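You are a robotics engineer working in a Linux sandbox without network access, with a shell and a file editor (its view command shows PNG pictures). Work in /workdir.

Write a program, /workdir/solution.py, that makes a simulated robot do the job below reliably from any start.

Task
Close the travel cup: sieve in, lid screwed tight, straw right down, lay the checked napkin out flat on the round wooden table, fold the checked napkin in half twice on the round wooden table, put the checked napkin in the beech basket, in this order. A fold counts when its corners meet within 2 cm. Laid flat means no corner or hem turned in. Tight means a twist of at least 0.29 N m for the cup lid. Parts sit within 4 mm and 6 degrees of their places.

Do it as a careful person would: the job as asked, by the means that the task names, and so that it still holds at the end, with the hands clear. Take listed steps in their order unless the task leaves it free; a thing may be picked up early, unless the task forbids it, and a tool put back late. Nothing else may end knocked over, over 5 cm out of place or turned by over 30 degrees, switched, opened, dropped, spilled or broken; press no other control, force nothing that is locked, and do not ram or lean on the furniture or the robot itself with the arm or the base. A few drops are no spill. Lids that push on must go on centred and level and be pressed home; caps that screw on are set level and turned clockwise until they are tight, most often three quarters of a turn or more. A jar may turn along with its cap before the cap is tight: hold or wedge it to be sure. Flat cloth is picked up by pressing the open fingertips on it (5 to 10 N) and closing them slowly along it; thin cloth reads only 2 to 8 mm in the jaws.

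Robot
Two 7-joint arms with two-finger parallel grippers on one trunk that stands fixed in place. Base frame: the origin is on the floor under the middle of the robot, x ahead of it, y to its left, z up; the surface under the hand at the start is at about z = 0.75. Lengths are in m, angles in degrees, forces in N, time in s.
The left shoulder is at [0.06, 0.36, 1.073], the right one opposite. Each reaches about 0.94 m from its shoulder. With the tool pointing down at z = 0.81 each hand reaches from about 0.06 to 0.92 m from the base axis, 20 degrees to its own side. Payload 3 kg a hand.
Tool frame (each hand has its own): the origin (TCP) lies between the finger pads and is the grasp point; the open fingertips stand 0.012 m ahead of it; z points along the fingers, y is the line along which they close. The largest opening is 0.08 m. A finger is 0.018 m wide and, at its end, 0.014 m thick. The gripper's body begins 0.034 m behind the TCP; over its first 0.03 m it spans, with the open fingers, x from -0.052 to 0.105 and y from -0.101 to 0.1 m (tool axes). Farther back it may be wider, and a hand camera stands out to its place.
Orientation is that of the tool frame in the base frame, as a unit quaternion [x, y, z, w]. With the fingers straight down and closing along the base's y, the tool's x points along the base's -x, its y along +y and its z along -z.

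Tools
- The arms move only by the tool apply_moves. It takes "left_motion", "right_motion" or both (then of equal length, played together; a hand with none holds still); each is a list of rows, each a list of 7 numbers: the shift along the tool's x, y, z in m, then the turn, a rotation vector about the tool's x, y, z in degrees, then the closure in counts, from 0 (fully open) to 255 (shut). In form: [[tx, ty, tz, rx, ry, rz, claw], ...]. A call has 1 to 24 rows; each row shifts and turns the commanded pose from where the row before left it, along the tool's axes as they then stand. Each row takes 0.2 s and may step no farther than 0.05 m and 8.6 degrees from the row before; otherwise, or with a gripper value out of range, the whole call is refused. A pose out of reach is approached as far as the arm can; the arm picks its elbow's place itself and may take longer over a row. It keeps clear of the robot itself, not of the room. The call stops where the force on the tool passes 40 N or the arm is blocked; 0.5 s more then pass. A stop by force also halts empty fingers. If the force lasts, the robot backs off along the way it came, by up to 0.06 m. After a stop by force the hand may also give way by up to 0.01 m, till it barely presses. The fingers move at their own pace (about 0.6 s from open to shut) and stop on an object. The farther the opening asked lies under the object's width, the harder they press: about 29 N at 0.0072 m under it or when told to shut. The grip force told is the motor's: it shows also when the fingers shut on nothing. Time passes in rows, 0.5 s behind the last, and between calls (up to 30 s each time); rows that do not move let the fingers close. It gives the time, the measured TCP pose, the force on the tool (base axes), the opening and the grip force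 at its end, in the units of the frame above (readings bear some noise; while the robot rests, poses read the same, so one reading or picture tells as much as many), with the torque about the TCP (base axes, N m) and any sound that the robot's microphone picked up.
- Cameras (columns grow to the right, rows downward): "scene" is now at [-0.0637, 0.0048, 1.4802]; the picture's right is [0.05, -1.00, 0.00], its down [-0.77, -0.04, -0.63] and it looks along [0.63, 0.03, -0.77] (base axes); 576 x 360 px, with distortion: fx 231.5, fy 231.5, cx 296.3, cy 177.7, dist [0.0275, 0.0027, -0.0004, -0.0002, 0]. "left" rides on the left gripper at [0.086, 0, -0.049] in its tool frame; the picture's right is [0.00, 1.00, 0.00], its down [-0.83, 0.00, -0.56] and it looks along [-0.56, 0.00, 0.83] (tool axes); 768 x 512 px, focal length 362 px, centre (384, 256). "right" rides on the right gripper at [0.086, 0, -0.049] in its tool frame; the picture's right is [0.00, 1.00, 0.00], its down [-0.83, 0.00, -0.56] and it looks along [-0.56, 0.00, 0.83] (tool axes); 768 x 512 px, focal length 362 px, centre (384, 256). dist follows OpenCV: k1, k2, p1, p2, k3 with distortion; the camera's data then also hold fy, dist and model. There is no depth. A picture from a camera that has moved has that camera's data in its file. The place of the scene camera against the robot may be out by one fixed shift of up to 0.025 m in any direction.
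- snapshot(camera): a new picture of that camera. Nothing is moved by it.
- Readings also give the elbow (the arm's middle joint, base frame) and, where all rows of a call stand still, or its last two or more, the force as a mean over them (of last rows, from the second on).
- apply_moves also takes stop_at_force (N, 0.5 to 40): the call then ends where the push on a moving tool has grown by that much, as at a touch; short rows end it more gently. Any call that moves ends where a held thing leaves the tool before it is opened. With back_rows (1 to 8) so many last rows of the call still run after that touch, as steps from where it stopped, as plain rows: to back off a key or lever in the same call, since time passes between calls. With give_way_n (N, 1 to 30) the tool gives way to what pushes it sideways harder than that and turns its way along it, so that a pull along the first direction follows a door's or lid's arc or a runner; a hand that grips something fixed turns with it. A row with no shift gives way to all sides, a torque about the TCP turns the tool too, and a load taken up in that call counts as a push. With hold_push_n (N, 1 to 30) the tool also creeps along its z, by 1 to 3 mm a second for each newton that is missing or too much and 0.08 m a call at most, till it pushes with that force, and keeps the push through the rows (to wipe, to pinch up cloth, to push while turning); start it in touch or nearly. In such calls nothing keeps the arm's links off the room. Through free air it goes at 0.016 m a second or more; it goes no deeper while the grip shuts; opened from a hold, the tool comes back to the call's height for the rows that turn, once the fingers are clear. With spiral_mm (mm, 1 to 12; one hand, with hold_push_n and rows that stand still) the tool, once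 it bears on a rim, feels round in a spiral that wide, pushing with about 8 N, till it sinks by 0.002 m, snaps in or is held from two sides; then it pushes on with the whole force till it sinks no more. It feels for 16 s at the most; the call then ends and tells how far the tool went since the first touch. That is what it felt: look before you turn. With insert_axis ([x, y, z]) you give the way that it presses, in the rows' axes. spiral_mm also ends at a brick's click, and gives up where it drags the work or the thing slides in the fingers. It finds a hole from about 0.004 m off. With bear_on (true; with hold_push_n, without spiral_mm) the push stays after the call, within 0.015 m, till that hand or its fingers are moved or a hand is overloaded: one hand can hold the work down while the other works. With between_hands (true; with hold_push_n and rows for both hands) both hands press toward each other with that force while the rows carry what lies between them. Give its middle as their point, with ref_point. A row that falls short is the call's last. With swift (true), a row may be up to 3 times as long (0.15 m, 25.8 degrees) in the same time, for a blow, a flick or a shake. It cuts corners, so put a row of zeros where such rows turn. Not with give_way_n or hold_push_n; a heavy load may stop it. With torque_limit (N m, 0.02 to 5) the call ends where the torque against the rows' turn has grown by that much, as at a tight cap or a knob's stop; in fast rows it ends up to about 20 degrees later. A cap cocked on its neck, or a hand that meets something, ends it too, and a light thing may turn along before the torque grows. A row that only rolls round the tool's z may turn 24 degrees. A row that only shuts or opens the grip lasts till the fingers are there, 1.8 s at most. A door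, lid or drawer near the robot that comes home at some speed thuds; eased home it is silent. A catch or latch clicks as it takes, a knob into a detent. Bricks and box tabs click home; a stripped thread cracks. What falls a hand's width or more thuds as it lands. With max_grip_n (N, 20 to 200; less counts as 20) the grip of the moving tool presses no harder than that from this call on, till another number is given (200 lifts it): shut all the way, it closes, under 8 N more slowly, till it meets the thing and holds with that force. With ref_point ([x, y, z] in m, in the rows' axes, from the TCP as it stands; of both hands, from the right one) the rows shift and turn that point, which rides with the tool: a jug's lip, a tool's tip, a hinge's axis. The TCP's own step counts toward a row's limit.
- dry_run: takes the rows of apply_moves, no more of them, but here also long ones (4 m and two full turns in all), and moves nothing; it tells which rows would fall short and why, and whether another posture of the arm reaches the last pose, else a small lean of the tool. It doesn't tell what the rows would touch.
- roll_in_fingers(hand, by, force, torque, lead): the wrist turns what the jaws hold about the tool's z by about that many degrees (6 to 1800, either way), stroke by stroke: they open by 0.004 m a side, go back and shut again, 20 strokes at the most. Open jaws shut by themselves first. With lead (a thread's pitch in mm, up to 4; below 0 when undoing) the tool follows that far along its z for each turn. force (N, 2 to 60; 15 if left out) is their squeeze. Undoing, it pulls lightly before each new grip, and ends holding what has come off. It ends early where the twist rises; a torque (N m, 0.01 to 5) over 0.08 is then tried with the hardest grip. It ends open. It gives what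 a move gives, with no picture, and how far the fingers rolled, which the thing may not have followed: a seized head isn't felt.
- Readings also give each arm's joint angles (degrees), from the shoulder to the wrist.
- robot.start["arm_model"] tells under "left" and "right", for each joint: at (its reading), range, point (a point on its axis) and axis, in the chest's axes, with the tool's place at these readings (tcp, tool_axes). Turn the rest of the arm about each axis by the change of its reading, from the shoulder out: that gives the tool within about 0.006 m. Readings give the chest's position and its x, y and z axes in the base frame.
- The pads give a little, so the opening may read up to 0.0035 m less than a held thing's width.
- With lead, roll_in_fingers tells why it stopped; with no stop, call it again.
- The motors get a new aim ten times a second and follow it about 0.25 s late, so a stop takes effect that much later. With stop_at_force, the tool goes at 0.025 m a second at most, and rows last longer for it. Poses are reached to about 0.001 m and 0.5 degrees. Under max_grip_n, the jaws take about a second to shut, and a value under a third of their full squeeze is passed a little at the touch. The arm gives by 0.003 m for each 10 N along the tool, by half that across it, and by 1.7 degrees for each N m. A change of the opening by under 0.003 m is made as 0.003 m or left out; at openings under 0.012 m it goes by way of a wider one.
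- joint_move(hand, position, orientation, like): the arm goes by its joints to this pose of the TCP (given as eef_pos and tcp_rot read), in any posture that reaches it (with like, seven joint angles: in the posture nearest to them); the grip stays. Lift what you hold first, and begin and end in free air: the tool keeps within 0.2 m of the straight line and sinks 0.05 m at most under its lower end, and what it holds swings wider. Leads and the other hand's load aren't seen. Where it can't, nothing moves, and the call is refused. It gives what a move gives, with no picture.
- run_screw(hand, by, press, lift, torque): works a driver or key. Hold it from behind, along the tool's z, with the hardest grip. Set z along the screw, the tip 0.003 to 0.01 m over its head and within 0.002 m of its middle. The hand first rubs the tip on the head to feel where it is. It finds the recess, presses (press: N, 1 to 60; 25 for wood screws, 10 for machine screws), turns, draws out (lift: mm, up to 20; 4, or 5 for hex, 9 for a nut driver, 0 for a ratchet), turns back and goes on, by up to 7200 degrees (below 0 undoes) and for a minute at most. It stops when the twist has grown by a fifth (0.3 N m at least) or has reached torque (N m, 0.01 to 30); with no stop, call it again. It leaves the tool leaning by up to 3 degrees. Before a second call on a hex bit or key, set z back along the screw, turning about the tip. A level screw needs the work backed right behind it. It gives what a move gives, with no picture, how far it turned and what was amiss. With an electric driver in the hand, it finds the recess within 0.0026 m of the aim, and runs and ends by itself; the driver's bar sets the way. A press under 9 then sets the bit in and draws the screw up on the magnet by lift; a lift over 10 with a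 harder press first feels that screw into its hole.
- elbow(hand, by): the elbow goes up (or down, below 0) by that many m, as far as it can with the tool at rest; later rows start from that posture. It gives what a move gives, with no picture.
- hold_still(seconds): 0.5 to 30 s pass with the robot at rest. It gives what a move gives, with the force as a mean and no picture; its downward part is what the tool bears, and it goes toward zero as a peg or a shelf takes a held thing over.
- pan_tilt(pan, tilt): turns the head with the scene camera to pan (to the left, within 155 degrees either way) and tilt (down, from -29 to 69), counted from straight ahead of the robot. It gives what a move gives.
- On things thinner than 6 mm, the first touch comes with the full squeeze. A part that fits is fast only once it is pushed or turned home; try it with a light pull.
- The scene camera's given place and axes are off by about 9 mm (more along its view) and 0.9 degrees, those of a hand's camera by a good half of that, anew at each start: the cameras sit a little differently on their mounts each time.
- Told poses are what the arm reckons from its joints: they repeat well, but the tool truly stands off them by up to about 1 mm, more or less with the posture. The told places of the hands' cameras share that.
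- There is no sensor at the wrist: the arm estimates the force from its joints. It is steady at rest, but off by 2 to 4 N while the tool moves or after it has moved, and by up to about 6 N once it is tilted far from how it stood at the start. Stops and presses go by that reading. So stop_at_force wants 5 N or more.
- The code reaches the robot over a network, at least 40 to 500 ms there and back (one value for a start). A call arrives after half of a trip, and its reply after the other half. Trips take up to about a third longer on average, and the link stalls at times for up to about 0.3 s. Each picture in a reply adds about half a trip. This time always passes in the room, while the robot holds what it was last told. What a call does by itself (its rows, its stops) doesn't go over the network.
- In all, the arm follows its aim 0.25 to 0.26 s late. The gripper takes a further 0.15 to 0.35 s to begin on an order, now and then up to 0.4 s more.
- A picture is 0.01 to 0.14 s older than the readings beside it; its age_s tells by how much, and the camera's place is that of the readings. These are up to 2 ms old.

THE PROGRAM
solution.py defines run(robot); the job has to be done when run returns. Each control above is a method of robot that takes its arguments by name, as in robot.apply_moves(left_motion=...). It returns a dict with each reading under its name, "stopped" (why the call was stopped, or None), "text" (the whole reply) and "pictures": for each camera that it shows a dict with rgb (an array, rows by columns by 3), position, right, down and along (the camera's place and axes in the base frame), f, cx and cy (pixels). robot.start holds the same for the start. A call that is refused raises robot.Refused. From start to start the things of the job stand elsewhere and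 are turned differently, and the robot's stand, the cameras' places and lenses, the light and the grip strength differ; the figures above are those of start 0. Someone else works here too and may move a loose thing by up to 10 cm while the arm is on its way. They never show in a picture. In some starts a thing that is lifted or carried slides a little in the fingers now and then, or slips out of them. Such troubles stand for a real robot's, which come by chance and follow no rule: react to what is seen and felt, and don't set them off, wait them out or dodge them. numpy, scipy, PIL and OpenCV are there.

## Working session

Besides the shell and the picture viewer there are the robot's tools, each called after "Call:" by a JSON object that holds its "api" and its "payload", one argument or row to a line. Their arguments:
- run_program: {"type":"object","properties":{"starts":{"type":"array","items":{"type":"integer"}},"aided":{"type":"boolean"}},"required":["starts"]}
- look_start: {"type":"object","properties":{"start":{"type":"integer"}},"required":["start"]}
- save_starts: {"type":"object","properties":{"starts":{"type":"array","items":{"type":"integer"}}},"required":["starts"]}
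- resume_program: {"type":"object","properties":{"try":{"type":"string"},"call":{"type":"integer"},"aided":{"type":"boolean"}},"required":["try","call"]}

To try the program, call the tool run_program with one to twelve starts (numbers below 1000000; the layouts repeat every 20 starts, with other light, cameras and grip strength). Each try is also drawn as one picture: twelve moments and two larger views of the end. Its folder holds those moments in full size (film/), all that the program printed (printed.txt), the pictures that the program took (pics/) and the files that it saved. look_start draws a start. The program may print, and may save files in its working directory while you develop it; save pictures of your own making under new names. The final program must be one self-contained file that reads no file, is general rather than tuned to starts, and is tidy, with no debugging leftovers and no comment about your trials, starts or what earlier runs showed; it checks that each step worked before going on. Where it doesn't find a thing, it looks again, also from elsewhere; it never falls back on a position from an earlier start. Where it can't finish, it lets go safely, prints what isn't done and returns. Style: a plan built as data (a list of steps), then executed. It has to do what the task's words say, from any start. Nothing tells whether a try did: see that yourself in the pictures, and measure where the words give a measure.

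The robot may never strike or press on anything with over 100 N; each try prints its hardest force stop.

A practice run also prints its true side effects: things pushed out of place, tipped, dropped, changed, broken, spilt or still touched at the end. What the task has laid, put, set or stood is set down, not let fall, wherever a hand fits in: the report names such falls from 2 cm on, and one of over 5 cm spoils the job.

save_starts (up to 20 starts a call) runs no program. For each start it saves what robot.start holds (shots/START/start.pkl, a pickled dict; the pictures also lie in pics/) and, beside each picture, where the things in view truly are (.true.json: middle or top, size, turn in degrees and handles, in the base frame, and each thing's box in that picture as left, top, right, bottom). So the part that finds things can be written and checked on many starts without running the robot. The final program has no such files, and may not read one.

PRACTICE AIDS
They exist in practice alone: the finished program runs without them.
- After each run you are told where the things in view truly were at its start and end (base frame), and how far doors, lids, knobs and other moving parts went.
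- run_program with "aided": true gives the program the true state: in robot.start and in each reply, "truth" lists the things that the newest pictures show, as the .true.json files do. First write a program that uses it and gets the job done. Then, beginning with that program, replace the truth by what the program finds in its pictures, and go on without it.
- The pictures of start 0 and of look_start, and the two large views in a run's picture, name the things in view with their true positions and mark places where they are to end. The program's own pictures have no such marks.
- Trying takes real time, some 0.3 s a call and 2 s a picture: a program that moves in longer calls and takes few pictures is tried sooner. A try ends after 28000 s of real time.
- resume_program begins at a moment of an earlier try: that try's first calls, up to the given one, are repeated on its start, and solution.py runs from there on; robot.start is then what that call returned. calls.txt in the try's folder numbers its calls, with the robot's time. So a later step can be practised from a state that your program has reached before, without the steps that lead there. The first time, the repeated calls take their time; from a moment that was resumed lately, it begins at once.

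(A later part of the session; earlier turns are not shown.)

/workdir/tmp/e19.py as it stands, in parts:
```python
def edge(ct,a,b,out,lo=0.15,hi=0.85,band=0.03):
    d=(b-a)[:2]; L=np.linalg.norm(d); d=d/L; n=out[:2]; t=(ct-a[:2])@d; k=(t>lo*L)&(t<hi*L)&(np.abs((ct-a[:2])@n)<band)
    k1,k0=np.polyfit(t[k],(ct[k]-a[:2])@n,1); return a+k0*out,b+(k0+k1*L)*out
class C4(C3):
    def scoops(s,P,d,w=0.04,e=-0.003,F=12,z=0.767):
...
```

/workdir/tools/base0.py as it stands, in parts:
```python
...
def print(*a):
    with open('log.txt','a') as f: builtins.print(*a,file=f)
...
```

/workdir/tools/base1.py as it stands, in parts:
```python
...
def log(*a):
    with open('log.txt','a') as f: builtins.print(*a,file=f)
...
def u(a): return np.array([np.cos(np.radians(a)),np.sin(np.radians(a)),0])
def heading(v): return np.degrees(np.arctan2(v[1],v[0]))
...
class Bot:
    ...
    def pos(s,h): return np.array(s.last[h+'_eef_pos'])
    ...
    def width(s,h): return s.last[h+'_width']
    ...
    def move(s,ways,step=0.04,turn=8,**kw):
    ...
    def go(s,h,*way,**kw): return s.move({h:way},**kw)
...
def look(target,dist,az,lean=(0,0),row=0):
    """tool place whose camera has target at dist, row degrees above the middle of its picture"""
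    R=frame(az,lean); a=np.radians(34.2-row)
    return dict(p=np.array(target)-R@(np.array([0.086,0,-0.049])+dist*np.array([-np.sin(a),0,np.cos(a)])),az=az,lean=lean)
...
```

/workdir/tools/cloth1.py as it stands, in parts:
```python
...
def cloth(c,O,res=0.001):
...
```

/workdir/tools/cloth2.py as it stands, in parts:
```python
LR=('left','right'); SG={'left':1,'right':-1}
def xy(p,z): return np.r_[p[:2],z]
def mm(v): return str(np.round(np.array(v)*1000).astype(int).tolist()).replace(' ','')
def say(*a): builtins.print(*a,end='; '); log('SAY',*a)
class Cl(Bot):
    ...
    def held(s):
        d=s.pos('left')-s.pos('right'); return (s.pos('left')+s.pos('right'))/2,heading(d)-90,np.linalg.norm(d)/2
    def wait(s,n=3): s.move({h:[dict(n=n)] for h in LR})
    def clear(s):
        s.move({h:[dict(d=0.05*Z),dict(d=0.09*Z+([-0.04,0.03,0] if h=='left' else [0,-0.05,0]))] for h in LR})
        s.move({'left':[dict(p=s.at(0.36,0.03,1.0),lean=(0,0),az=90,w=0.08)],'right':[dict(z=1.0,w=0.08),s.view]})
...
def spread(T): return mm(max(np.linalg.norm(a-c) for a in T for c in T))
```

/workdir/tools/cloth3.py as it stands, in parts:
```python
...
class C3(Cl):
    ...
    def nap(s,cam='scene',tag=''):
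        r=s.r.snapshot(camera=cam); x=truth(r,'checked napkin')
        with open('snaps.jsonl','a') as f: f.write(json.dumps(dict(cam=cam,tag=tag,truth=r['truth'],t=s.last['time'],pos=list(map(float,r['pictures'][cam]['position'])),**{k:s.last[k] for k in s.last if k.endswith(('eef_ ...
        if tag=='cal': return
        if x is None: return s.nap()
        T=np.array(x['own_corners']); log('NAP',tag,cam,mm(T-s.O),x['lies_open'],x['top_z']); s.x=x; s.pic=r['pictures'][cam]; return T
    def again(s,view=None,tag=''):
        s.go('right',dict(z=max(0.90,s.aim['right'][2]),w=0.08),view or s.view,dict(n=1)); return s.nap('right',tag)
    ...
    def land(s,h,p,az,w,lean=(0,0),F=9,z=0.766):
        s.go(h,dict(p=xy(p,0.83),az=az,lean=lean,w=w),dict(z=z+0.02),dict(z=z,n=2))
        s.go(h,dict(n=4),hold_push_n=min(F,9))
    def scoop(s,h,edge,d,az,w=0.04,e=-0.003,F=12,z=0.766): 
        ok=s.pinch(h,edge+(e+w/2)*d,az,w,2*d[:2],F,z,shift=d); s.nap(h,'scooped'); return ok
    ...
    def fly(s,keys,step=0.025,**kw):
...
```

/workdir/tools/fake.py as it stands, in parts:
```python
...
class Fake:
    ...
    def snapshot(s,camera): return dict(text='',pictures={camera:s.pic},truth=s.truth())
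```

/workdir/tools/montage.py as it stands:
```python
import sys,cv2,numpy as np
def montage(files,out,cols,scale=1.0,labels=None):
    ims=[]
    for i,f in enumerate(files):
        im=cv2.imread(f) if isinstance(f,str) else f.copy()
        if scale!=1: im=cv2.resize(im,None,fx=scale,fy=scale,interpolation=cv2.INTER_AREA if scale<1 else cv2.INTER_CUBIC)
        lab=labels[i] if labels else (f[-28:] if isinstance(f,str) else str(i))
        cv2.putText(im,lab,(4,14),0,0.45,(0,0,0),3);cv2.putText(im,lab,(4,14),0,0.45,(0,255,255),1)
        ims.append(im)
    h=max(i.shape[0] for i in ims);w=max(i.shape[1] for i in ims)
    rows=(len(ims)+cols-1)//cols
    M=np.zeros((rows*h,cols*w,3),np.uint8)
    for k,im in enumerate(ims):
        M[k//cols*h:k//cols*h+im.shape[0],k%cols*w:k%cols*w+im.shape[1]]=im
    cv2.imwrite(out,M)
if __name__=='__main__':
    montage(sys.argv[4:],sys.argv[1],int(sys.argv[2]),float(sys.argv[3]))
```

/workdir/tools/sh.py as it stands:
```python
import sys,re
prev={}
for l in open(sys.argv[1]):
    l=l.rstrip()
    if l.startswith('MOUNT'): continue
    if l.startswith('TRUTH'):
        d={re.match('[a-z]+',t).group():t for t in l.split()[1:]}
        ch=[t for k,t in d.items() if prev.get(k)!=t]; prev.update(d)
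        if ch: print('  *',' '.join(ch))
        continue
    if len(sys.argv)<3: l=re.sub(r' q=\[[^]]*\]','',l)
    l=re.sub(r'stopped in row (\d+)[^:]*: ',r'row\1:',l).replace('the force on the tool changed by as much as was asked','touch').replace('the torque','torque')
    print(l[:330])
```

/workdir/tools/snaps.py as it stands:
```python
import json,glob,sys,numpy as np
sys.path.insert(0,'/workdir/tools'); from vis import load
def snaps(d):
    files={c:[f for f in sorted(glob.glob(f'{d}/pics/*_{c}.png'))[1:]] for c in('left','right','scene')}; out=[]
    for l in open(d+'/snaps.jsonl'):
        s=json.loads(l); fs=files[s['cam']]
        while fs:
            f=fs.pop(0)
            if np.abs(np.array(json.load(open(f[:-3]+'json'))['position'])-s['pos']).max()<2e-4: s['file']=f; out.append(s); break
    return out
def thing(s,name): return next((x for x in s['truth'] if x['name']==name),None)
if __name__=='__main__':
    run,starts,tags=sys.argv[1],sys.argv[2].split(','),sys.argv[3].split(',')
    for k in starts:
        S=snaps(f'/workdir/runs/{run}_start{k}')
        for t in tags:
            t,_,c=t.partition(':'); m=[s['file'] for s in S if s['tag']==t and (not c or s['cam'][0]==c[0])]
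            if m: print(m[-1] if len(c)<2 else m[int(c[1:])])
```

```bash
cd /workdir && python3 tools/sh.py runs/022_start9/log.txt 2>/dev/null | tail -30; ls runs/022_start9/pics; python3 tools/snaps.py 021 9 fold1 before2
```

```text
NAP fold1 right [[530,-191,751],[535,-525,751],[529,-533,751],[524,-196,751]] 0.51 0.767
t=165.6 r [0.4964,-0.3118,0.7655] az=181 e=[-0.6,0.7,-0.5][0.4,0.0,0.0] F=[0.5,0.1,-0.5] T=0.0 w=0.0795 g=0.1
t=167.2 r [0.4968,-0.3124,0.7635] az=181 e=[-0.2,0.1,-2.5][0.4,0.2,-0.1] F=[-2.5,-1.5,13.4] T=-0.05 w=0.0795 g=0.0
t=174.1 r [0.604,-0.2771,0.7638] az=106 e=[-1.7,-0.1,3.0][0.5,-0.3,0.0] F=[-7.0,-5.6,9.0] T=0.12 w=0.0795 g=0.1
t=175.3 r [0.6049,-0.2763,0.8193] az=105 e=[-0.8,0.7,-0.7][0.4,-0.3,0.0] F=[-0.2,-0.2,-1.1] T=-0.11 w=0.0795 g=0.1
t=179.1 r [0.5948,-0.3098,1.0312] az=180 e=[-0.4,0.2,-1.2][0.2,-0.1,0.1] F=[-1.2,-1.2,-0.8] T=-0.11 w=0.0795 g=0.0
NAP before2 right [[670,-317,751],[398,-490,754],[376,-506,753],[651,-333,753]] 0.47 0.773
SAY TURNED 32.1 [[-19,-16],[-22,-16]] [375,-304,754] [15,177,0]
t=184.0 l [0.4507,-0.1495,0.9193] az=122 e=[0.7,0.5,-0.7][0.1,-0.2,0.0] F=[-2.2,0.6,0.8] T=-0.03 w=0.0799 g=0.0
t=184.0 r [0.4395,-0.4783,0.8989] az=303 e=[-0.4,-0.2,-1.1][0.4,0.0,-0.0] F=[-0.1,0.5,0.9] T=0.17 w=0.0795 g=0.1
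t=185.7 l [0.4348,-0.2663,0.8687] az=122 e=[1.3,1.0,-1.3][0.1,-0.2,0.2] F=[-1.9,-0.9,1.7] T=0.0 w=0.0799 g=0.2
t=185.7 r [0.418,-0.4443,0.8694] az=302 e=[-0.6,-0.0,-0.6][0.2,-0.1,-0.1] F=[1.6,-0.3,0.0] T=0.14 w=0.0795 g=0.1
t=187.7 l [0.4494,-0.2573,0.7662] az=122 e=[1.5,1.0,-0.8][0.1,-0.4,0.2] F=[-3.0,-0.7,0.0] T=-0.05 w=0.04 g=0.1
t=187.7 r [0.4324,-0.4356,0.7658] az=302 e=[-0.6,-0.4,-1.2][0.2,-0.2,-0.0] F=[0.3,-0.8,1.2] T=0.07 w=0.0396 g=0.0
t=189.3 l [0.4503,-0.258,0.7638] az=122 e=[2.4,0.3,-3.2][0.1,-0.6,-0.5] F=[-1.9,0.8,8.7] T=-0.14 w=0.04 g=0.1
t=189.3 r [0.4318,-0.435,0.7644] az=302 e=[-1.2,0.2,-2.6][0.2,-0.5,-0.1] F=[-1.5,0.6,0.5] T=0.05 w=0.0396 g=0.0
t=190.8 l [0.4516,-0.258,0.764] az=122 e=[-11.3,-9.2,3.0][0.2,-0.3,-0.9] F=[-2.1,-0.7,1.6] T=-0.12 w=0.0226 g=0.3 row4:the force on the tool passed its limit at 40 N (the readings are from after the stop) ['stops so far: 1,the hardest at 40 N']
t=190.8 r [0.4351,-0.4325,0.7642] az=302 e=[-12.7,-6.6,2.5][0.1,-0.5,-0.3] F=[-0.5,-1.0,0.4] T=-0.01 w=0.0229 g=0.1 row4:the force on the tool passed its limit at 40 N (the readings are from after the stop) ['stops so far: 1,the hardest at 40 N']
SAY stop
t=192.3 l [0.4543,-0.2595,0.7633] az=122 e=[-4.8,-6.2,-0.7][-0.4,-0.2,-0.4] F=[-2.0,-1.2,2.7] T=-0.15 w=0.0019 g=11.4 row4:the force on the tool passed its limit at 40 N (the readings are from after the stop) ['stops so far: 2,the hardest at 40 N']
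t=192.3 r [0.439,-0.43,0.7638] az=302 e=[-3.7,-2.3,-0.4][-0.1,0.0,0.0] F=[-1.1,-1.9,9.4] T=0.05 w=0.0 g=6.8 row4:the force on the tool passed its limit at 40 N (the readings are from after the stop) ['stops so far: 2,the hardest at 40 N']
SAY stop
t=194.0 l [0.4557,-0.2599,0.7634] az=122 e=[1.4,-0.4,0.1][-0.1,0.0,-0.4] F=[-4.1,0.9,12.6] T=0.0 w=0.0015 g=18.3  ['stops so far: 2,the hardest at 40 N']
t=194.0 r [0.4395,-0.4299,0.7639] az=302 e=[0.5,0.1,0.1][0.0,0.0,-0.2] F=[0.3,-1.0,6.2] T=-0.03 w=0.0 g=29.4  ['stops so far: 2,the hardest at 40 N']
t=195.4 l [0.4551,-0.2584,0.7744] az=122 e=[0.7,1.1,-3.6][-0.1,0.1,0.2] F=[-1.2,0.7,-0.3] T=0.03 w=0.0015 g=36.5  ['stops so far: 2,the hardest at 40 N']
t=195.4 r [0.4397,-0.4306,0.7785] az=302 e=[0.6,-0.6,0.5][0.0,-0.1,-0.2] F=[0.5,-0.8,-0.8] T=-0.19 w=0.0 g=28.8  ['stops so far: 2,the hardest at 40 N']
SAY held [(0.0015, 36.5), (0.0, 28.8)]
SAY gave up
100_scene.json
100_scene.png
101_right.json
101_right.png
109_right.json
109_right.png
/workdir/runs/021_start9/pics/098_right.png
```

View /workdir/runs/022_start9/film.png

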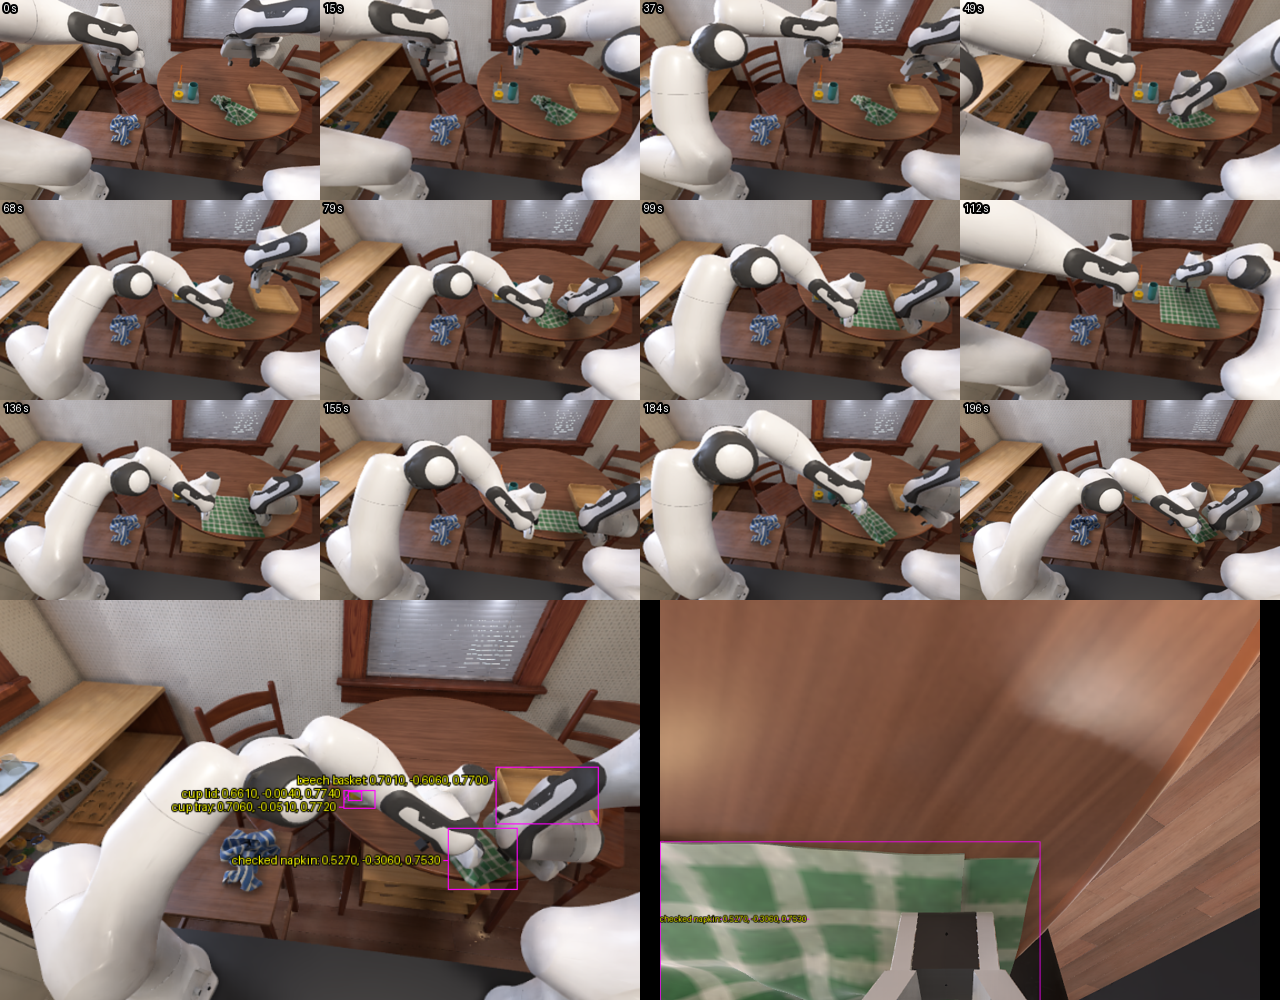

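```bash
cd /workdir && python3 tools/montage.py tmp/m.png 2 0.9 runs/022_start9/pics/101_right.png runs/022_start9/pics/109_right.png && grep -h "TURNED\|FOLD1\|SLID\|FOLD2\|PRE\|PULLED" runs/021_start*/log.txt | cut -c1-150 | head -80
```

```text
SAY PULLED 0.99 [[758,-195],[752,-527],[423,-531],[428,-201]]
SAY PRE [[654,-195,751],[653,-523,751],[336,-534,735],[345,-211,724]]
SAY FOLD1 [[25,-24],[-6,-25]] 0.766
SAY TURNED -3.7 [[20,29],[25,-8]] [10,147,0]
SAY FOLD2 51 [[-21,-6],[-10,14],[27,-18],[5,9]] 0.784
SAY SLID 51 [[-21,-6],[-11,14],[27,-18],[4,10]]
SAY PULLED 0.98 [[761,-194],[758,-524],[429,-533],[428,-200]]
SAY PRE [[654,-197,751],[654,-523,751],[339,-536,736],[341,-212,724]]
SAY FOLD1 [[-6,-5],[-3,-10]] 0.767
SAY TURNED -3.9 [[4,-4],[10,-5]] [10,151,0]
SAY FOLD2 33 [[-8,14],[-2,1],[14,-9],[-4,-6]] 0.781
SAY SLID 30 [[-9,12],[1,0],[14,-7],[-5,-6]]
SAY PULLED 0.99 [[758,-196],[751,-526],[421,-531],[425,-200]]
SAY PRE [[653,-195,751],[655,-521,751],[336,-536,735],[341,-211,723]]
SAY FOLD1 [[-6,-4],[-6,-10]] 0.765
SAY TURNED -1.6 [[4,-3],[11,-5]] [4,158,0]
SAY FOLD2 44 [[-9,14],[-1,3],[14,-23],[-5,8]] 0.78
SAY SLID 54 [[-12,14],[-4,5],[24,-26],[-7,8]]
SAY PULLED 0.99 [[757,-194],[753,-524],[423,-532],[427,-203]]
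SAY PRE [[655,-198,751],[653,-522,751],[373,-547,751],[337,-222,736]]
SAY FOLD1 [[-6,-8],[-4,-11]] 0.763
SAY TURNED -4.5 [[6,-4],[10,-5]] [11,141,0]
SAY FOLD2 127 [[-13,29],[44,20],[33,0],[-63,-49]] 0.783
SAY SLID 127 [[-13,28],[45,21],[28,2],[-60,-50]]
SAY PULLED 0.99 [[730,-194],[730,-523],[397,-534],[398,-203]]
SAY PRE [[654,-199,751],[656,-523,751],[358,-540,751],[351,-208,750]]
SAY FOLD1 [[-4,-7],[-6,-12]] 0.767
SAY TURNED -4.3 [[5,-3],[12,-7]] [11,142,0]
SAY TURNED -7.6 [[0,-8],[25,-17]] [17,131,0]
SAY FOLD2 50 [[-20,4],[-4,17],[28,-9],[-3,-12]] 0.785
SAY SLID 50 [[-20,3],[-5,17],[29,-8],[-5,-12]]
SAY PULLED 0.97 [[762,-194],[756,-523],[425,-528],[428,-197]]
SAY PRE [[654,-196,751],[654,-520,751],[356,-534,751],[360,-200,751]]
SAY FOLD1 [[-8,-3],[-2,-7]] 0.764
SAY TURNED -4.7 [[1,-6],[8,-2]] [12,150,0]
SAY FOLD2 74 [[-33,22],[6,5],[25,-23],[2,-6]] 0.784
SAY SLID 74 [[-34,22],[9,4],[25,-21],[2,-4]]
SAY PULLED 0.99 [[758,-197],[751,-527],[421,-531],[426,-202]]
SAY PRE [[652,-194,751],[656,-519,751],[370,-544,751],[336,-221,731]]
SAY FOLD1 [[-7,-7],[-4,-8]] 0.765
SAY TURNED -2.2 [[4,-4],[7,-5]] [6,153,0]
SAY FOLD2 75 [[-14,25],[-2,-4],[28,-37],[-11,16]] 0.776
SAY SLID 75 [[-14,26],[-3,-7],[29,-35],[-11,17]]
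SAY PULLED 1.0 [[758,-197],[751,-527],[421,-531],[425,-201]]
SAY PRE [[653,-193,751],[655,-520,751],[335,-534,736],[344,-210,721]]
SAY FOLD1 [[-7,-5],[-2,-8]] 0.766
SAY TURNED -3.5 [[3,-5],[8,-3]] [9,150,0]
SAY TURNED -6.8 [[-1,-7],[16,-3]] [19,158,0]
SAY FOLD2 107 [[-35,23],[44,-49],[20,24],[-29,1]] 0.788
SAY SLID 86 [[-34,17],[39,-29],[22,18],[-28,-5]]
SAY PULLED 0.98 [[734,-197],[730,-526],[399,-534],[401,-203]]
SAY PRE [[654,-197,751],[657,-521,751],[369,-547,751],[334,-222,732]]
SAY FOLD1 [[-2,-8],[-4,-12]] 0.765
SAY TURNED -3.8 [[8,0],[12,-6]] [10,156,0]
SAY FOLD2 47 [[-10,19],[-1,-7],[17,-20],[-7,7]] 0.779
SAY SLID 46 [[-10,18],[-1,-6],[18,-19],[-7,7]]
SAY PULLED 1.0 [[760,-196],[754,-527],[425,-532],[428,-201]]
SAY PRE [[654,-195,751],[655,-522,751],[336,-536,735],[343,-211,723]]
SAY PULLED 1.0 [[758,-195],[753,-527],[422,-531],[427,-201]]
SAY PRE [[655,-196,751],[655,-521,751],[357,-536,751],[363,-202,751]]
SAY FOLD1 [[-6,-5],[-1,-9]] 0.763
SAY TURNED -5.5 [[4,-3],[8,-2]] [15,154,0]
SAY FOLD2 22 [[-6,8],[-10,4],[11,-2],[6,-11]] 0.781
SAY SLID 23 [[-6,9],[-9,5],[10,-2],[6,-11]]
SAY PULLED 0.98 [[750,-192],[743,-523],[412,-527],[418,-196]]
SAY PRE [[655,-195,751],[655,-521,751],[355,-535,751],[361,-201,751]]
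SAY FOLD1 [[-6,-5],[-6,-8]] 0.767
SAY TURNED -2.3 [[4,-4],[7,-7]] [6,153,0]
SAY FOLD2 99 [[-39,25],[10,-4],[31,-40],[-2,19]] 0.775
SAY SLID 92 [[-35,23],[6,0],[29,-39],[0,15]]
```

View /workdir/tmp/m.png

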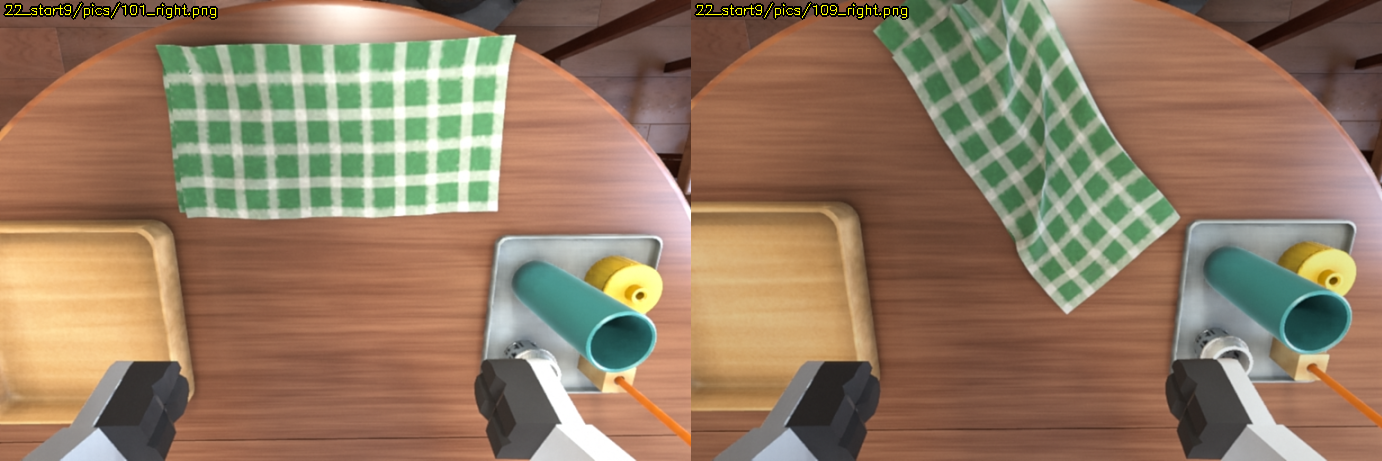

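```bash
cd /workdir && cat > tmp/e20.py <<'EOF'
def one(b,w=0.04,arc=0.10,zr=0.795,trail=25,push=0.03,over=0.0,frac=0.5,wo=0.06):
    at=b.at; O=b.O
    T=b.nap('right','fold1'); ct=cloth(b.pic,O); a=(T[0]+T[3])/2; c=(T[1]+T[2])/2; d=(c-a)*[1,1,0]; d/=np.linalg.norm(d); n=u(heading(d)-90)
    a2,m=edge(ct,a,a+0.165*n,-d); E=a2+frac*(m-a2); c2,m=edge(ct,c,c+0.165*n,d); G=c2+frac*(m-c2); d=(G-E)/np.linalg.norm(G-E); az=heading(d)-90
    b.go('left',look(at(0.45,-0.40,0.79),0.36,90+60,40*u(-30)[:2],8))
    b.go('right',dict(p=xy(E,0.90),az=az,lean=(0,0)))
    ok=b.scoop('right',E,d,az,w,-0.003,12,0.767); say('two',b.width('right'),b.last['right_grasp_force'])
    if not ok: raise StopIteration
    c0=b.pos('right'); goal=G-(w-0.003-over)*d
    way=[dict(p=xy(c0+(goal-c0)*(1-np.cos(a))/2,0.778+(zr-0.778)*a/np.pi+arc*np.sin(a)),lean=-trail*min(a/2,1)*d[:2]) for a in np.linspace(0,np.pi,13)]
    b.go('right',*way[1:7],step=0.02); b.nap('left','arc'); b.go('right',*way[7:],dict(n=2),step=0.015); T3=b.nap('left','over'); b.nap('right','over'); say('bottom',mm((T3[1]+T3[2])/2-c),'top',mm(T3[[0,3]]-b.pos('right')))
    b.go('right',dict(w=wo,d=push*d,n=6),dict(n=2),step=0.012); b.nap('left','open'); b.go('right',dict(d=0.05*Z,n=3)); b.go('left',dict(p=at(0.36,0.03,1.0),lean=(0,0),az=90))
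    T=b.again(tag='fold2'); say('FOLD2',spread(T),mm([[(p-T.mean(0))@d,(p-T.mean(0))@n] for p in T]),b.x['top_z'])
    return T,d
def run(robot):
    try:
        robot.start['truth']=robot.snapshot(camera='scene')['truth']
        b=C4(robot); b.view=look(b.at(0.50,-0.36,0.75),0.36,180,20*u(180)[:2],8)
        T,d=one(b)
    except StopIteration: say('gave up')
    except Exception as e:
        import traceback; log(traceback.format_exc()); say('CRASH',repr(e)[:80])
EOF
cat tools/base1.py tools/cloth1.py tools/cloth2.py tools/cloth3.py tmp/e19.py tmp/e20.py > solution.py; cat tools/snaps.py tools/montage.py
```

```text
import json,glob,sys,numpy as np
sys.path.insert(0,'/workdir/tools'); from vis import load
def snaps(d):
    files={c:[f for f in sorted(glob.glob(f'{d}/pics/*_{c}.png'))[1:]] for c in('left','right','scene')}; out=[]
    for l in open(d+'/snaps.jsonl'):
        s=json.loads(l); fs=files[s['cam']]
        while fs:
            f=fs.pop(0)
            if np.abs(np.array(json.load(open(f[:-3]+'json'))['position'])-s['pos']).max()<2e-4: s['file']=f; out.append(s); break
    return out
def thing(s,name): return next((x for x in s['truth'] if x['name']==name),None)
if __name__=='__main__':
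    run,starts,tags=sys.argv[1],sys.argv[2].split(','),sys.argv[3].split(',')
    for k in starts:
        S=snaps(f'/workdir/runs/{run}_start{k}')
        for t in tags:
            t,_,c=t.partition(':'); m=[s['file'] for s in S if s['tag']==t and (not c or s['cam'][0]==c[0])]
            if m: print(m[-1] if len(c)<2 else m[int(c[1:])])
import sys,cv2,numpy as np
def montage(files,out,cols,scale=1.0,labels=None):
    ims=[]
    for i,f in enumerate(files):
        im=cv2.imread(f) if isinstance(f,str) else f.copy()
        if scale!=1: im=cv2.resize(im,None,fx=scale,fy=scale,interpolation=cv2.INTER_AREA if scale<1 else cv2.INTER_CUBIC)
        lab=labels[i] if labels else (f[-28:] if isinstance(f,str) else str(i))
        cv2.putText(im,lab,(4,14),0,0.45,(0,0,0),3);cv2.putText(im,lab,(4,14),0,0.45,(0,255,255),1)
        ims.append(im)
    h=max(i.shape[0] for i in ims);w=max(i.shape[1] for i in ims)
    rows=(len(ims)+cols-1)//cols
    M=np.zeros((rows*h,cols*w,3),np.uint8)
    for k,im in enumerate(ims):
        M[k//cols*h:k//cols*h+im.shape[0],k%cols*w:k%cols*w+im.shape[1]]=im
    cv2.imwrite(out,M)
if __name__=='__main__':
    montage(sys.argv[4:],sys.argv[1],int(sys.argv[2]),float(sys.argv[3]))
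```

Call:
{"api": "resume_program", "payload": {
  "try": "021_start9",
  "call": 76,
  "aided": true
}}

```text
start 9: the program ran to its end; ended at 197 s after 20 calls; force stops 0; side effects: none; picture: runs/023_start9/film.png
truly, at the start (base frame, m): travel cup middle [0.661, -0.091, 0.814], turned -90.0 degrees; pip sieve middle [0.758, -0.093, 0.773], turned -90.0 degrees; drinking straw middle [0.761, -0.006, 0.849], turned -90.0 degrees; cup lid middle [0.661, -0.004, 0.774], turned -90.0 degrees; checked napkin middle [0.598, -0.329, 0.767], its own corners [[0.7, -0.27, 0.752], [0.692, -0.36, 0.751], [0.613, -0.484, 0.751], [0.507, -0.289, 0.752]], 32% lying open; round wooden table top [0.883, -0.331, 0.75], turned -90.0 degrees; beech basket inside top [0.701, -0.606, 0.755], turned -90.0 degrees
truly, at the end (base frame, m): travel cup middle [0.661, -0.091, 0.814], turned -90.0 degrees; pip sieve middle [0.758, -0.093, 0.773], turned -90.0 degrees; drinking straw middle [0.761, -0.006, 0.849], turned -90.0 degrees; cup lid middle [0.661, -0.004, 0.774], turned -90.0 degrees; checked napkin middle [0.506, -0.424, 0.755], its own corners [[0.584, -0.532, 0.753], [0.586, -0.472, 0.751], [0.58, -0.479, 0.751], [0.579, -0.514, 0.752]], 29% lying open; round wooden table top [0.883, -0.331, 0.75], turned -90.0 degrees; beech basket inside top [0.701, -0.606, 0.755], turned -90.0 degrees; cup tray middle [0.706, -0.051, 0.772], turned -90.0 degrees; beech basket middle [0.701, -0.606, 0.77], turned -90.0 degrees
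two 0.0026 36.9; bottom [1,4,0] top [[84,-9,-6],[55,41,-7]]; FOLD2 60 [[33,-1],[-27,-4],[-20,2],[15,3]] 0.789;
```

```bash
cd /workdir && cat > tools/last.sh <<'EOF'
#!/bin/bash
# last.sh RUNDIR N cols scale : montage of the last N pictures
python3 tools/montage.py tmp/m.png ${3:-3} ${4:-0.6} $(ls runs/$1/pics/*.png | tail -n $2)
EOF
chmod +x tools/last.sh; tools/last.sh 023_start9 6
```

```text
(no output)
```

View /workdir/tmp/m.png

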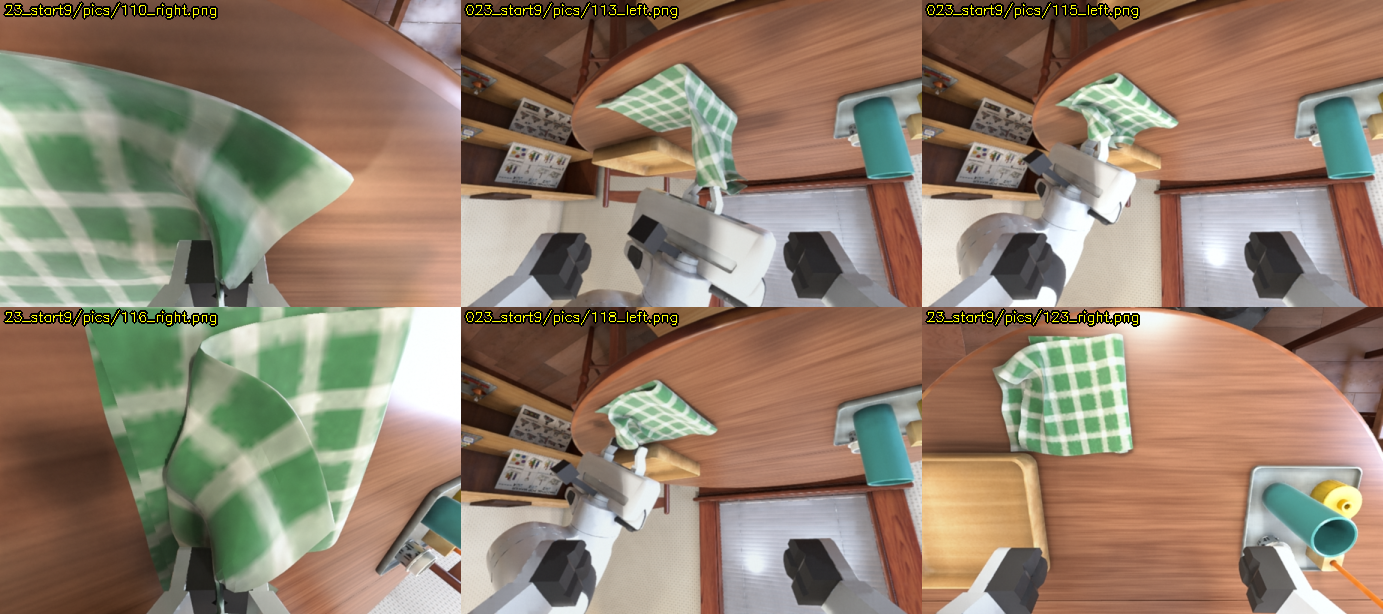

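```bash
cd /workdir && cat > tmp/e21.py <<'EOF'
def err(T,pairs): return mm([(T[i]-T[j])[:2] for i,j in pairs])
def turn(b,th=-10,N=(0.41,-0.32)):
    at=b.at; O=b.O; d=u(th)
    T=b.nap('right','fold1'); phi=heading(T[0]+T[3]-T[1]-T[2])-90; c=T.mean(0)-0.0825*u(phi); goal=at(*N,0)+0.165*d
    b.land('right',c,180+phi,0.08); a=th+90-phi; D=goal-c
    b.go('right',*[dict(az=180+phi+a*s,p=c[:2]+[D[0]*min(1,1.5*s),D[1]*min(1,3*s)]) for s in(1/3,2/3,1)],dict(n=1),step=0.012,turn=4,hold_push_n=9); b.go('right',dict(z=0.82))
def ends(b,inl=0.012,inr=0.014,w=0.04):
    at=b.at; O=b.O
    T=b.again(tag='before2'); ct=cloth(b.pic,O); near=(T[0]+T[3])/2; far=(T[1]+T[2])/2; d=(far-near)*[1,1,0]; d/=np.linalg.norm(d); n=u(heading(d)+90)
    Mn,Mf=edge(ct,near-0.163*n,far-0.163*n,-n); d=(Mf-Mn+far-near)*[1,1,0]; d/=np.linalg.norm(d); th=heading(d); n=u(th+90)
    Mn=edge(ct,near,Mn,-d)[1]; hem=T[0] if (T[0]-T[3])@d<0 else T[3]; ins=min((T[0]-near)@n,(T[3]-near)@n)
    P={'right':Mn+inr*n,'left':near+((hem-near)@d)*d+(ins-inl)*n}; say('TURNED',round(th,1),err(T,((3,0),(2,1))),mm(Mn-O),mm(P['left']-P['right']))
    b.move({'left':[dict(p=at(0.40,-0.2,0.92),az=90+th,lean=(0,0))],'right':[dict(p=xy(P['right']-0.04*n,0.90),az=270+th,lean=(0,0))]})
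    b.move({h:[dict(p=xy(P[h],0.87))] for h in LR})
    if not b.scoops(P,d,w): raise StopIteration
    b.nap('left','scooped2'); b.nap('right','scooped2'); return d,near,P
def slay(b,d,near,P,flap=0.03,lay=0.19,zr=0.787,push=0.025,wo=0.06,x0=0.02):
    c0,ph,g=b.held(); g-=0.0005; n=u(heading(d)+90); c=(P['left']+P['right'])/2+x0*d; side=(c0-near)@n; top=1.055
    b.fly([(c0,0.778,ph,g),(c0+0.03*d,0.86,ph,g),(c0+0.12*d,top-0.06,ph,g),(c0+0.15*d,top+0.03,ph,g),(c,top+0.03,ph,g)],0.025); b.wait(4); T=b.nap('scene','hang2'); say('hang',mm([[(p-b.held()[0])@k for k in(d,n,Z)] for p in T]))
    b.fly([(c,top+0.03,ph,g),(c+0.003*d,top-0.005,ph,g),(c+0.135*d,top-0.11,ph,g),(c+(lay+0.01)*d,top-lay+0.015,ph,g)],0.02); b.nap('right','laid')
    b.fly([(c+(lay+0.01)*d,top-lay+0.015,ph,g),(c+(lay-0.02)*d,top-lay+0.01,ph,g),(c+0.11*d,0.84,ph,g)],0.015); b.wait(2); b.nap('left','back'); T=b.nap('right','back')
    bot=(T[1]+T[2])/2; goal=bot+flap*d+side*n; c1=b.held()[0]; say('bottom',mm([(bot-c)@d,(goal-c)@n]),err(T,((2,1),)))
    b.fly([(c1,0.84,ph,g),(goal+0.02*d,0.80,ph,g),(goal,zr,ph,g)],0.012); b.wait(2); b.nap('left','over'); T=b.nap('right','over'); say('moved',mm((T[1]+T[2])/2-bot))
    b.move({h:[dict(w=wo,d=-push*d,n=5),dict(n=2),dict(d=0.03*Z,n=2)] for h in LR},step=0.01); b.clear()
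    T=b.nap('right','fold2'); say('FOLD2',spread(T),mm([[(p-T.mean(0))@d,(p-T.mean(0))@n] for p in T]),b.x['top_z'])
    return T
EOF
cat > tmp/r21.py <<'EOF'
def run(robot):
    try:
        robot.start['truth']=robot.snapshot(camera='scene')['truth']
        b=C4(robot); b.view=look(b.at(0.53,-0.36,0.75),0.36,180,20*u(180)[:2],8)
        turn(b); d,near,P=ends(b); T=slay(b,d,near,P)
    except StopIteration: say('gave up')
    except Exception as e:
        import traceback; log(traceback.format_exc()); say('CRASH',repr(e)[:80])
EOF
cat tools/base1.py tools/cloth1.py tools/cloth2.py tools/cloth3.py tmp/e19.py tmp/e21.py tmp/r21.py > solution.py
```

```text
(no output)
```

Call:
{"api": "resume_program", "payload": {
  "try": "021_start9",
  "call": 76,
  "aided": true
}}

```text
start 9: the program ran to its end; ended at 191 s after 14 calls; force stops 0; side effects: picnic napkin is still touched; picture: runs/024_start9/film.png
truly, at the start (base frame, m): travel cup middle [0.661, -0.091, 0.814], turned -90.0 degrees; pip sieve middle [0.758, -0.093, 0.773], turned -90.0 degrees; drinking straw middle [0.761, -0.006, 0.849], turned -90.0 degrees; cup lid middle [0.661, -0.004, 0.774], turned -90.0 degrees; checked napkin middle [0.598, -0.329, 0.767], its own corners [[0.7, -0.27, 0.752], [0.692, -0.36, 0.751], [0.613, -0.484, 0.751], [0.507, -0.289, 0.752]], 32% lying open; round wooden table top [0.883, -0.331, 0.75], turned -90.0 degrees; beech basket inside top [0.701, -0.606, 0.755], turned -90.0 degrees
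truly, at the end (base frame, m): travel cup middle [0.661, -0.091, 0.814], turned -90.0 degrees; cup lid middle [0.661, -0.004, 0.774], turned -90.0 degrees; checked napkin middle [0.627, -0.291, 0.753], its own corners [[0.506, -0.187, 0.777], [0.799, -0.246, 0.751], [0.806, -0.253, 0.751], [0.503, -0.2, 0.757]], 49% lying open; beech basket inside top [0.701, -0.606, 0.755], turned -90.0 degrees; cup tray middle [0.706, -0.051, 0.772], turned -90.0 degrees; beech basket middle [0.701, -0.606, 0.77], turned -90.0 degrees
TURNED -11.5 [[4,-6],[6,-7]] [385,-400,751] [36,142,0]; held [(0.0, 28.6), (0.0085, 17.5)]; gave up;
```

```bash
cd /workdir && tools/last.sh 024_start9 9
```

```text
(no output)
```

View /workdir/tmp/m.png

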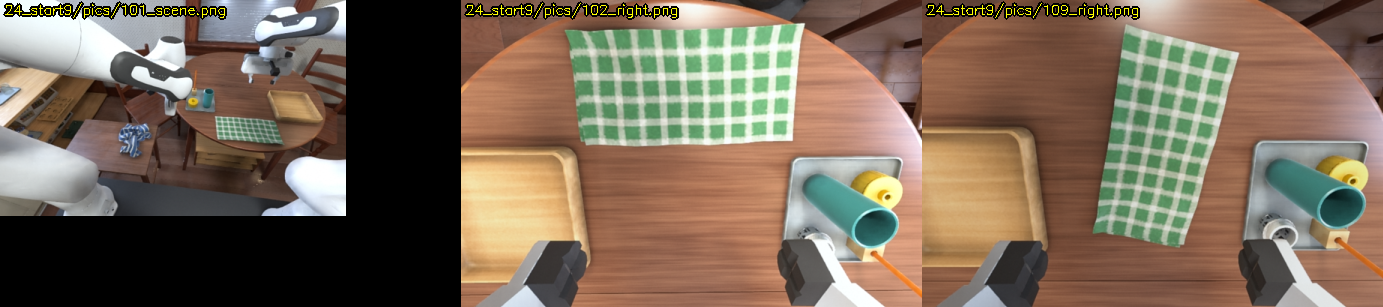

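```bash
cd /workdir && python3 tools/sh.py runs/024_start9/log.txt | tail -13 | cut -c1-170; python3 -c "
import cv2;im=cv2.imread('runs/024_start9/film.png');print(im.shape);cv2.imwrite('tmp/m.png',im[600:])"
```

```text
t=181.7 r [0.4293,-0.3767,0.8985] az=259 e=[-0.4,-1.0,-1.5][0.4,-0.1,0.2] F=[1.2,-0.5,0.2] T=0.03 w=0.0795 g=0.2
t=183.2 l [0.4743,-0.194,0.8692] az=79 e=[0.7,0.7,-0.8][0.2,-0.3,0.4] F=[-2.1,-1.1,-0.1] T=-0.03 w=0.0799 g=0.0
t=183.2 r [0.4374,-0.3372,0.8688] az=259 e=[-0.3,-0.7,-1.2][0.1,-0.2,0.0] F=[-1.2,-0.8,-2.7] T=0.03 w=0.0795 g=0.0
t=185.3 r [0.4536,-0.3404,0.7661] az=259 e=[-0.7,-0.5,-0.9][0.1,-0.1,0.1] F=[1.8,-0.7,-0.8] T=0.13 w=0.0396 g=0.0
t=185.3 l [0.491,-0.1973,0.7655] az=79 e=[0.8,0.8,-1.5][0.2,-0.1,0.1] F=[-1.8,1.2,0.7] T=0.03 w=0.04 g=0.1
t=186.9 r [0.4532,-0.3404,0.7632] az=259 e=[-1.1,-0.5,-3.8][0.1,-0.3,0.1] F=[-0.1,-1.8,8.9] T=0.07 w=0.0396 g=0.2
t=186.9 l [0.4916,-0.1969,0.7631] az=79 e=[1.4,1.2,-3.9][0.1,-0.1,0.1] F=[-4.1,3.8,8.6] T=-0.06 w=0.04 g=0.4
t=189.7 r [0.4714,-0.3433,0.7638] az=259 e=[-0.1,0.1,3.3][0.6,0.1,0.0] F=[-3.5,-0.1,12.5] T=0.05 w=0.0089 g=18.8
t=189.7 l [0.5082,-0.2027,0.7639] az=79 e=[0.6,-1.0,3.5][0.4,-0.1,-0.1] F=[-2.2,-0.7,10.3] T=-0.01 w=0.0089 g=18.4
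t=191.1 r [0.471,-0.3441,0.7778] az=259 e=[-0.5,-0.7,-0.2][0.1,-0.2,0.0] F=[-2.0,1.1,-1.3] T=-0.12 w=0.0 g=28.6 row3:the held thing left the tool
t=191.1 l [0.508,-0.2004,0.7739] az=79 e=[0.4,1.3,-4.1][0.4,0.2,-0.0] F=[-1.0,-0.8,1.1] T=0.01 w=0.0085 g=17.5 row3:the held thing left the tool
SAY held [(0.0, 28.6), (0.0085, 17.5)]
SAY gave up
(1000, 1280, 3)
```

View /workdir/tmp/m.png

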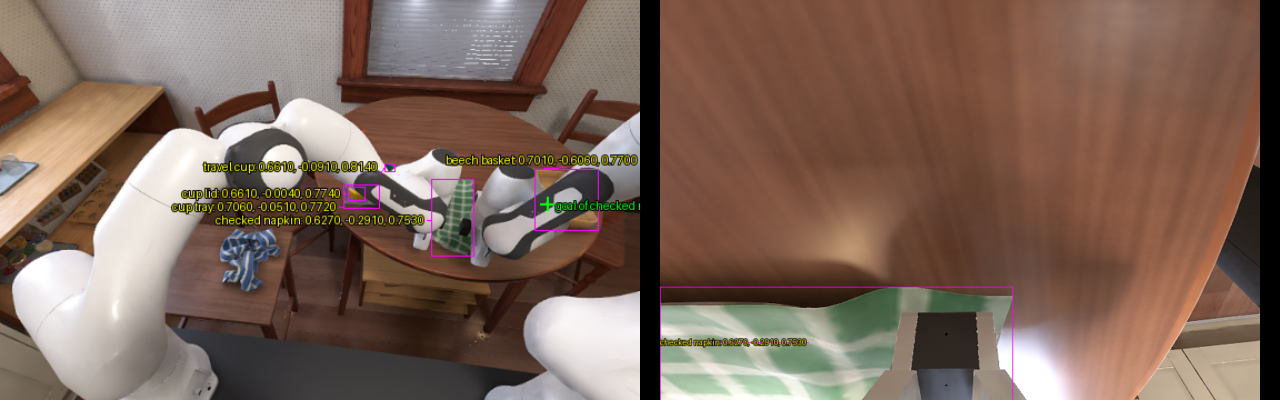

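```bash
cd /workdir && tail -16 runs/024_start9/calls.txt | cut -c1-100; cat > tmp/r21.py <<'EOF'
def run(robot):
    try:
        robot.start['truth']=robot.snapshot(camera='scene')['truth']
        b=C4(robot); b.view=look(b.at(0.53,-0.36,0.75),0.36,180,20*u(180)[:2],8)
        d,near,P=ends(b,w=0.055); T=slay(b,d,near,P,flap=0.045,wo=0.075,push=0.03)
    except StopIteration: say('gave up')
    except Exception as e:
        import traceback; log(traceback.format_exc()); say('CRASH',repr(e)[:80])
EOF
sed -i 's/side=(c0-near)@n; top=1.055/side=(c0-near)@n; top=1.085-flap/' tmp/e21.py
cat tools/base1.py tools/cloth1.py tools/cloth2.py tools/cloth3.py tmp/e19.py tmp/e21.py tmp/r21.py > solution.py
```

```text
75 157.0 s apply_moves
76 161.8 s apply_moves
77 162.1 s snapshot
78 162.6 s snapshot
79 165.6 s apply_moves
80 167.2 s apply_moves
81 172.4 s apply_moves
82 173.7 s apply_moves
83 177.7 s apply_moves
84 178.1 s snapshot
85 181.7 s apply_moves
86 183.2 s apply_moves
87 185.3 s apply_moves
88 186.9 s apply_moves
89 189.7 s apply_moves
90 191.1 s apply_moves
```

Call:
{"api": "resume_program", "payload": {
  "try": "024_start9",
  "call": 83,
  "aided": true
}}

```text
start 9: the program ran to its end; ended at 230 s after 31 calls; force stops 1, the hardest at 40 N; side effects: none; picture: runs/025_start9/film.png
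truly, at the start (base frame, m): travel cup middle [0.661, -0.091, 0.814], turned -90.0 degrees; pip sieve middle [0.758, -0.093, 0.773], turned -90.0 degrees; drinking straw middle [0.761, -0.006, 0.849], turned -90.0 degrees; cup lid middle [0.661, -0.004, 0.774], turned -90.0 degrees; checked napkin middle [0.598, -0.329, 0.767], its own corners [[0.7, -0.27, 0.752], [0.692, -0.36, 0.751], [0.613, -0.484, 0.751], [0.507, -0.289, 0.752]], 32% lying open; round wooden table top [0.883, -0.331, 0.75], turned -90.0 degrees; beech basket inside top [0.701, -0.606, 0.755], turned -90.0 degrees
truly, at the end (base frame, m): travel cup middle [0.661, -0.091, 0.814], turned -90.0 degrees; pip sieve middle [0.758, -0.093, 0.773], turned -90.0 degrees; drinking straw middle [0.761, -0.006, 0.849], turned -90.0 degrees; cup lid middle [0.661, -0.004, 0.774], turned -90.0 degrees; checked napkin middle [0.557, -0.301, 0.756], its own corners [[0.517, -0.221, 0.753], [0.514, -0.192, 0.752], [0.475, -0.21, 0.751], [0.517, -0.223, 0.753]], 28% lying open; round wooden table top [0.883, -0.331, 0.75], turned -90.0 degrees; beech basket inside top [0.701, -0.606, 0.755], turned -90.0 degrees; cup tray middle [0.706, -0.051, 0.772], turned -90.0 degrees; beech basket middle [0.701, -0.606, 0.77], turned -90.0 degrees
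TURNED -11.5 [[4,-6],[6,-7]] [385,-401,751] [35,142,0]; stop; held [(0.0026, 37.1), (0.003, 13.3)]; short [99,86]; hang [[3,77,-9],[13,80,-297],[9,49,-317],[3,76,-13]]; bottom [16,-24] [[-10,-37]]; moved [2,1,1]; FOLD2 44 [[13,-7],[4,21],[-30,-5],[13,-9]] 0.787;
```

```bash
cd /workdir && tools/last.sh 025_start9 9
```

```text
(no output)
```

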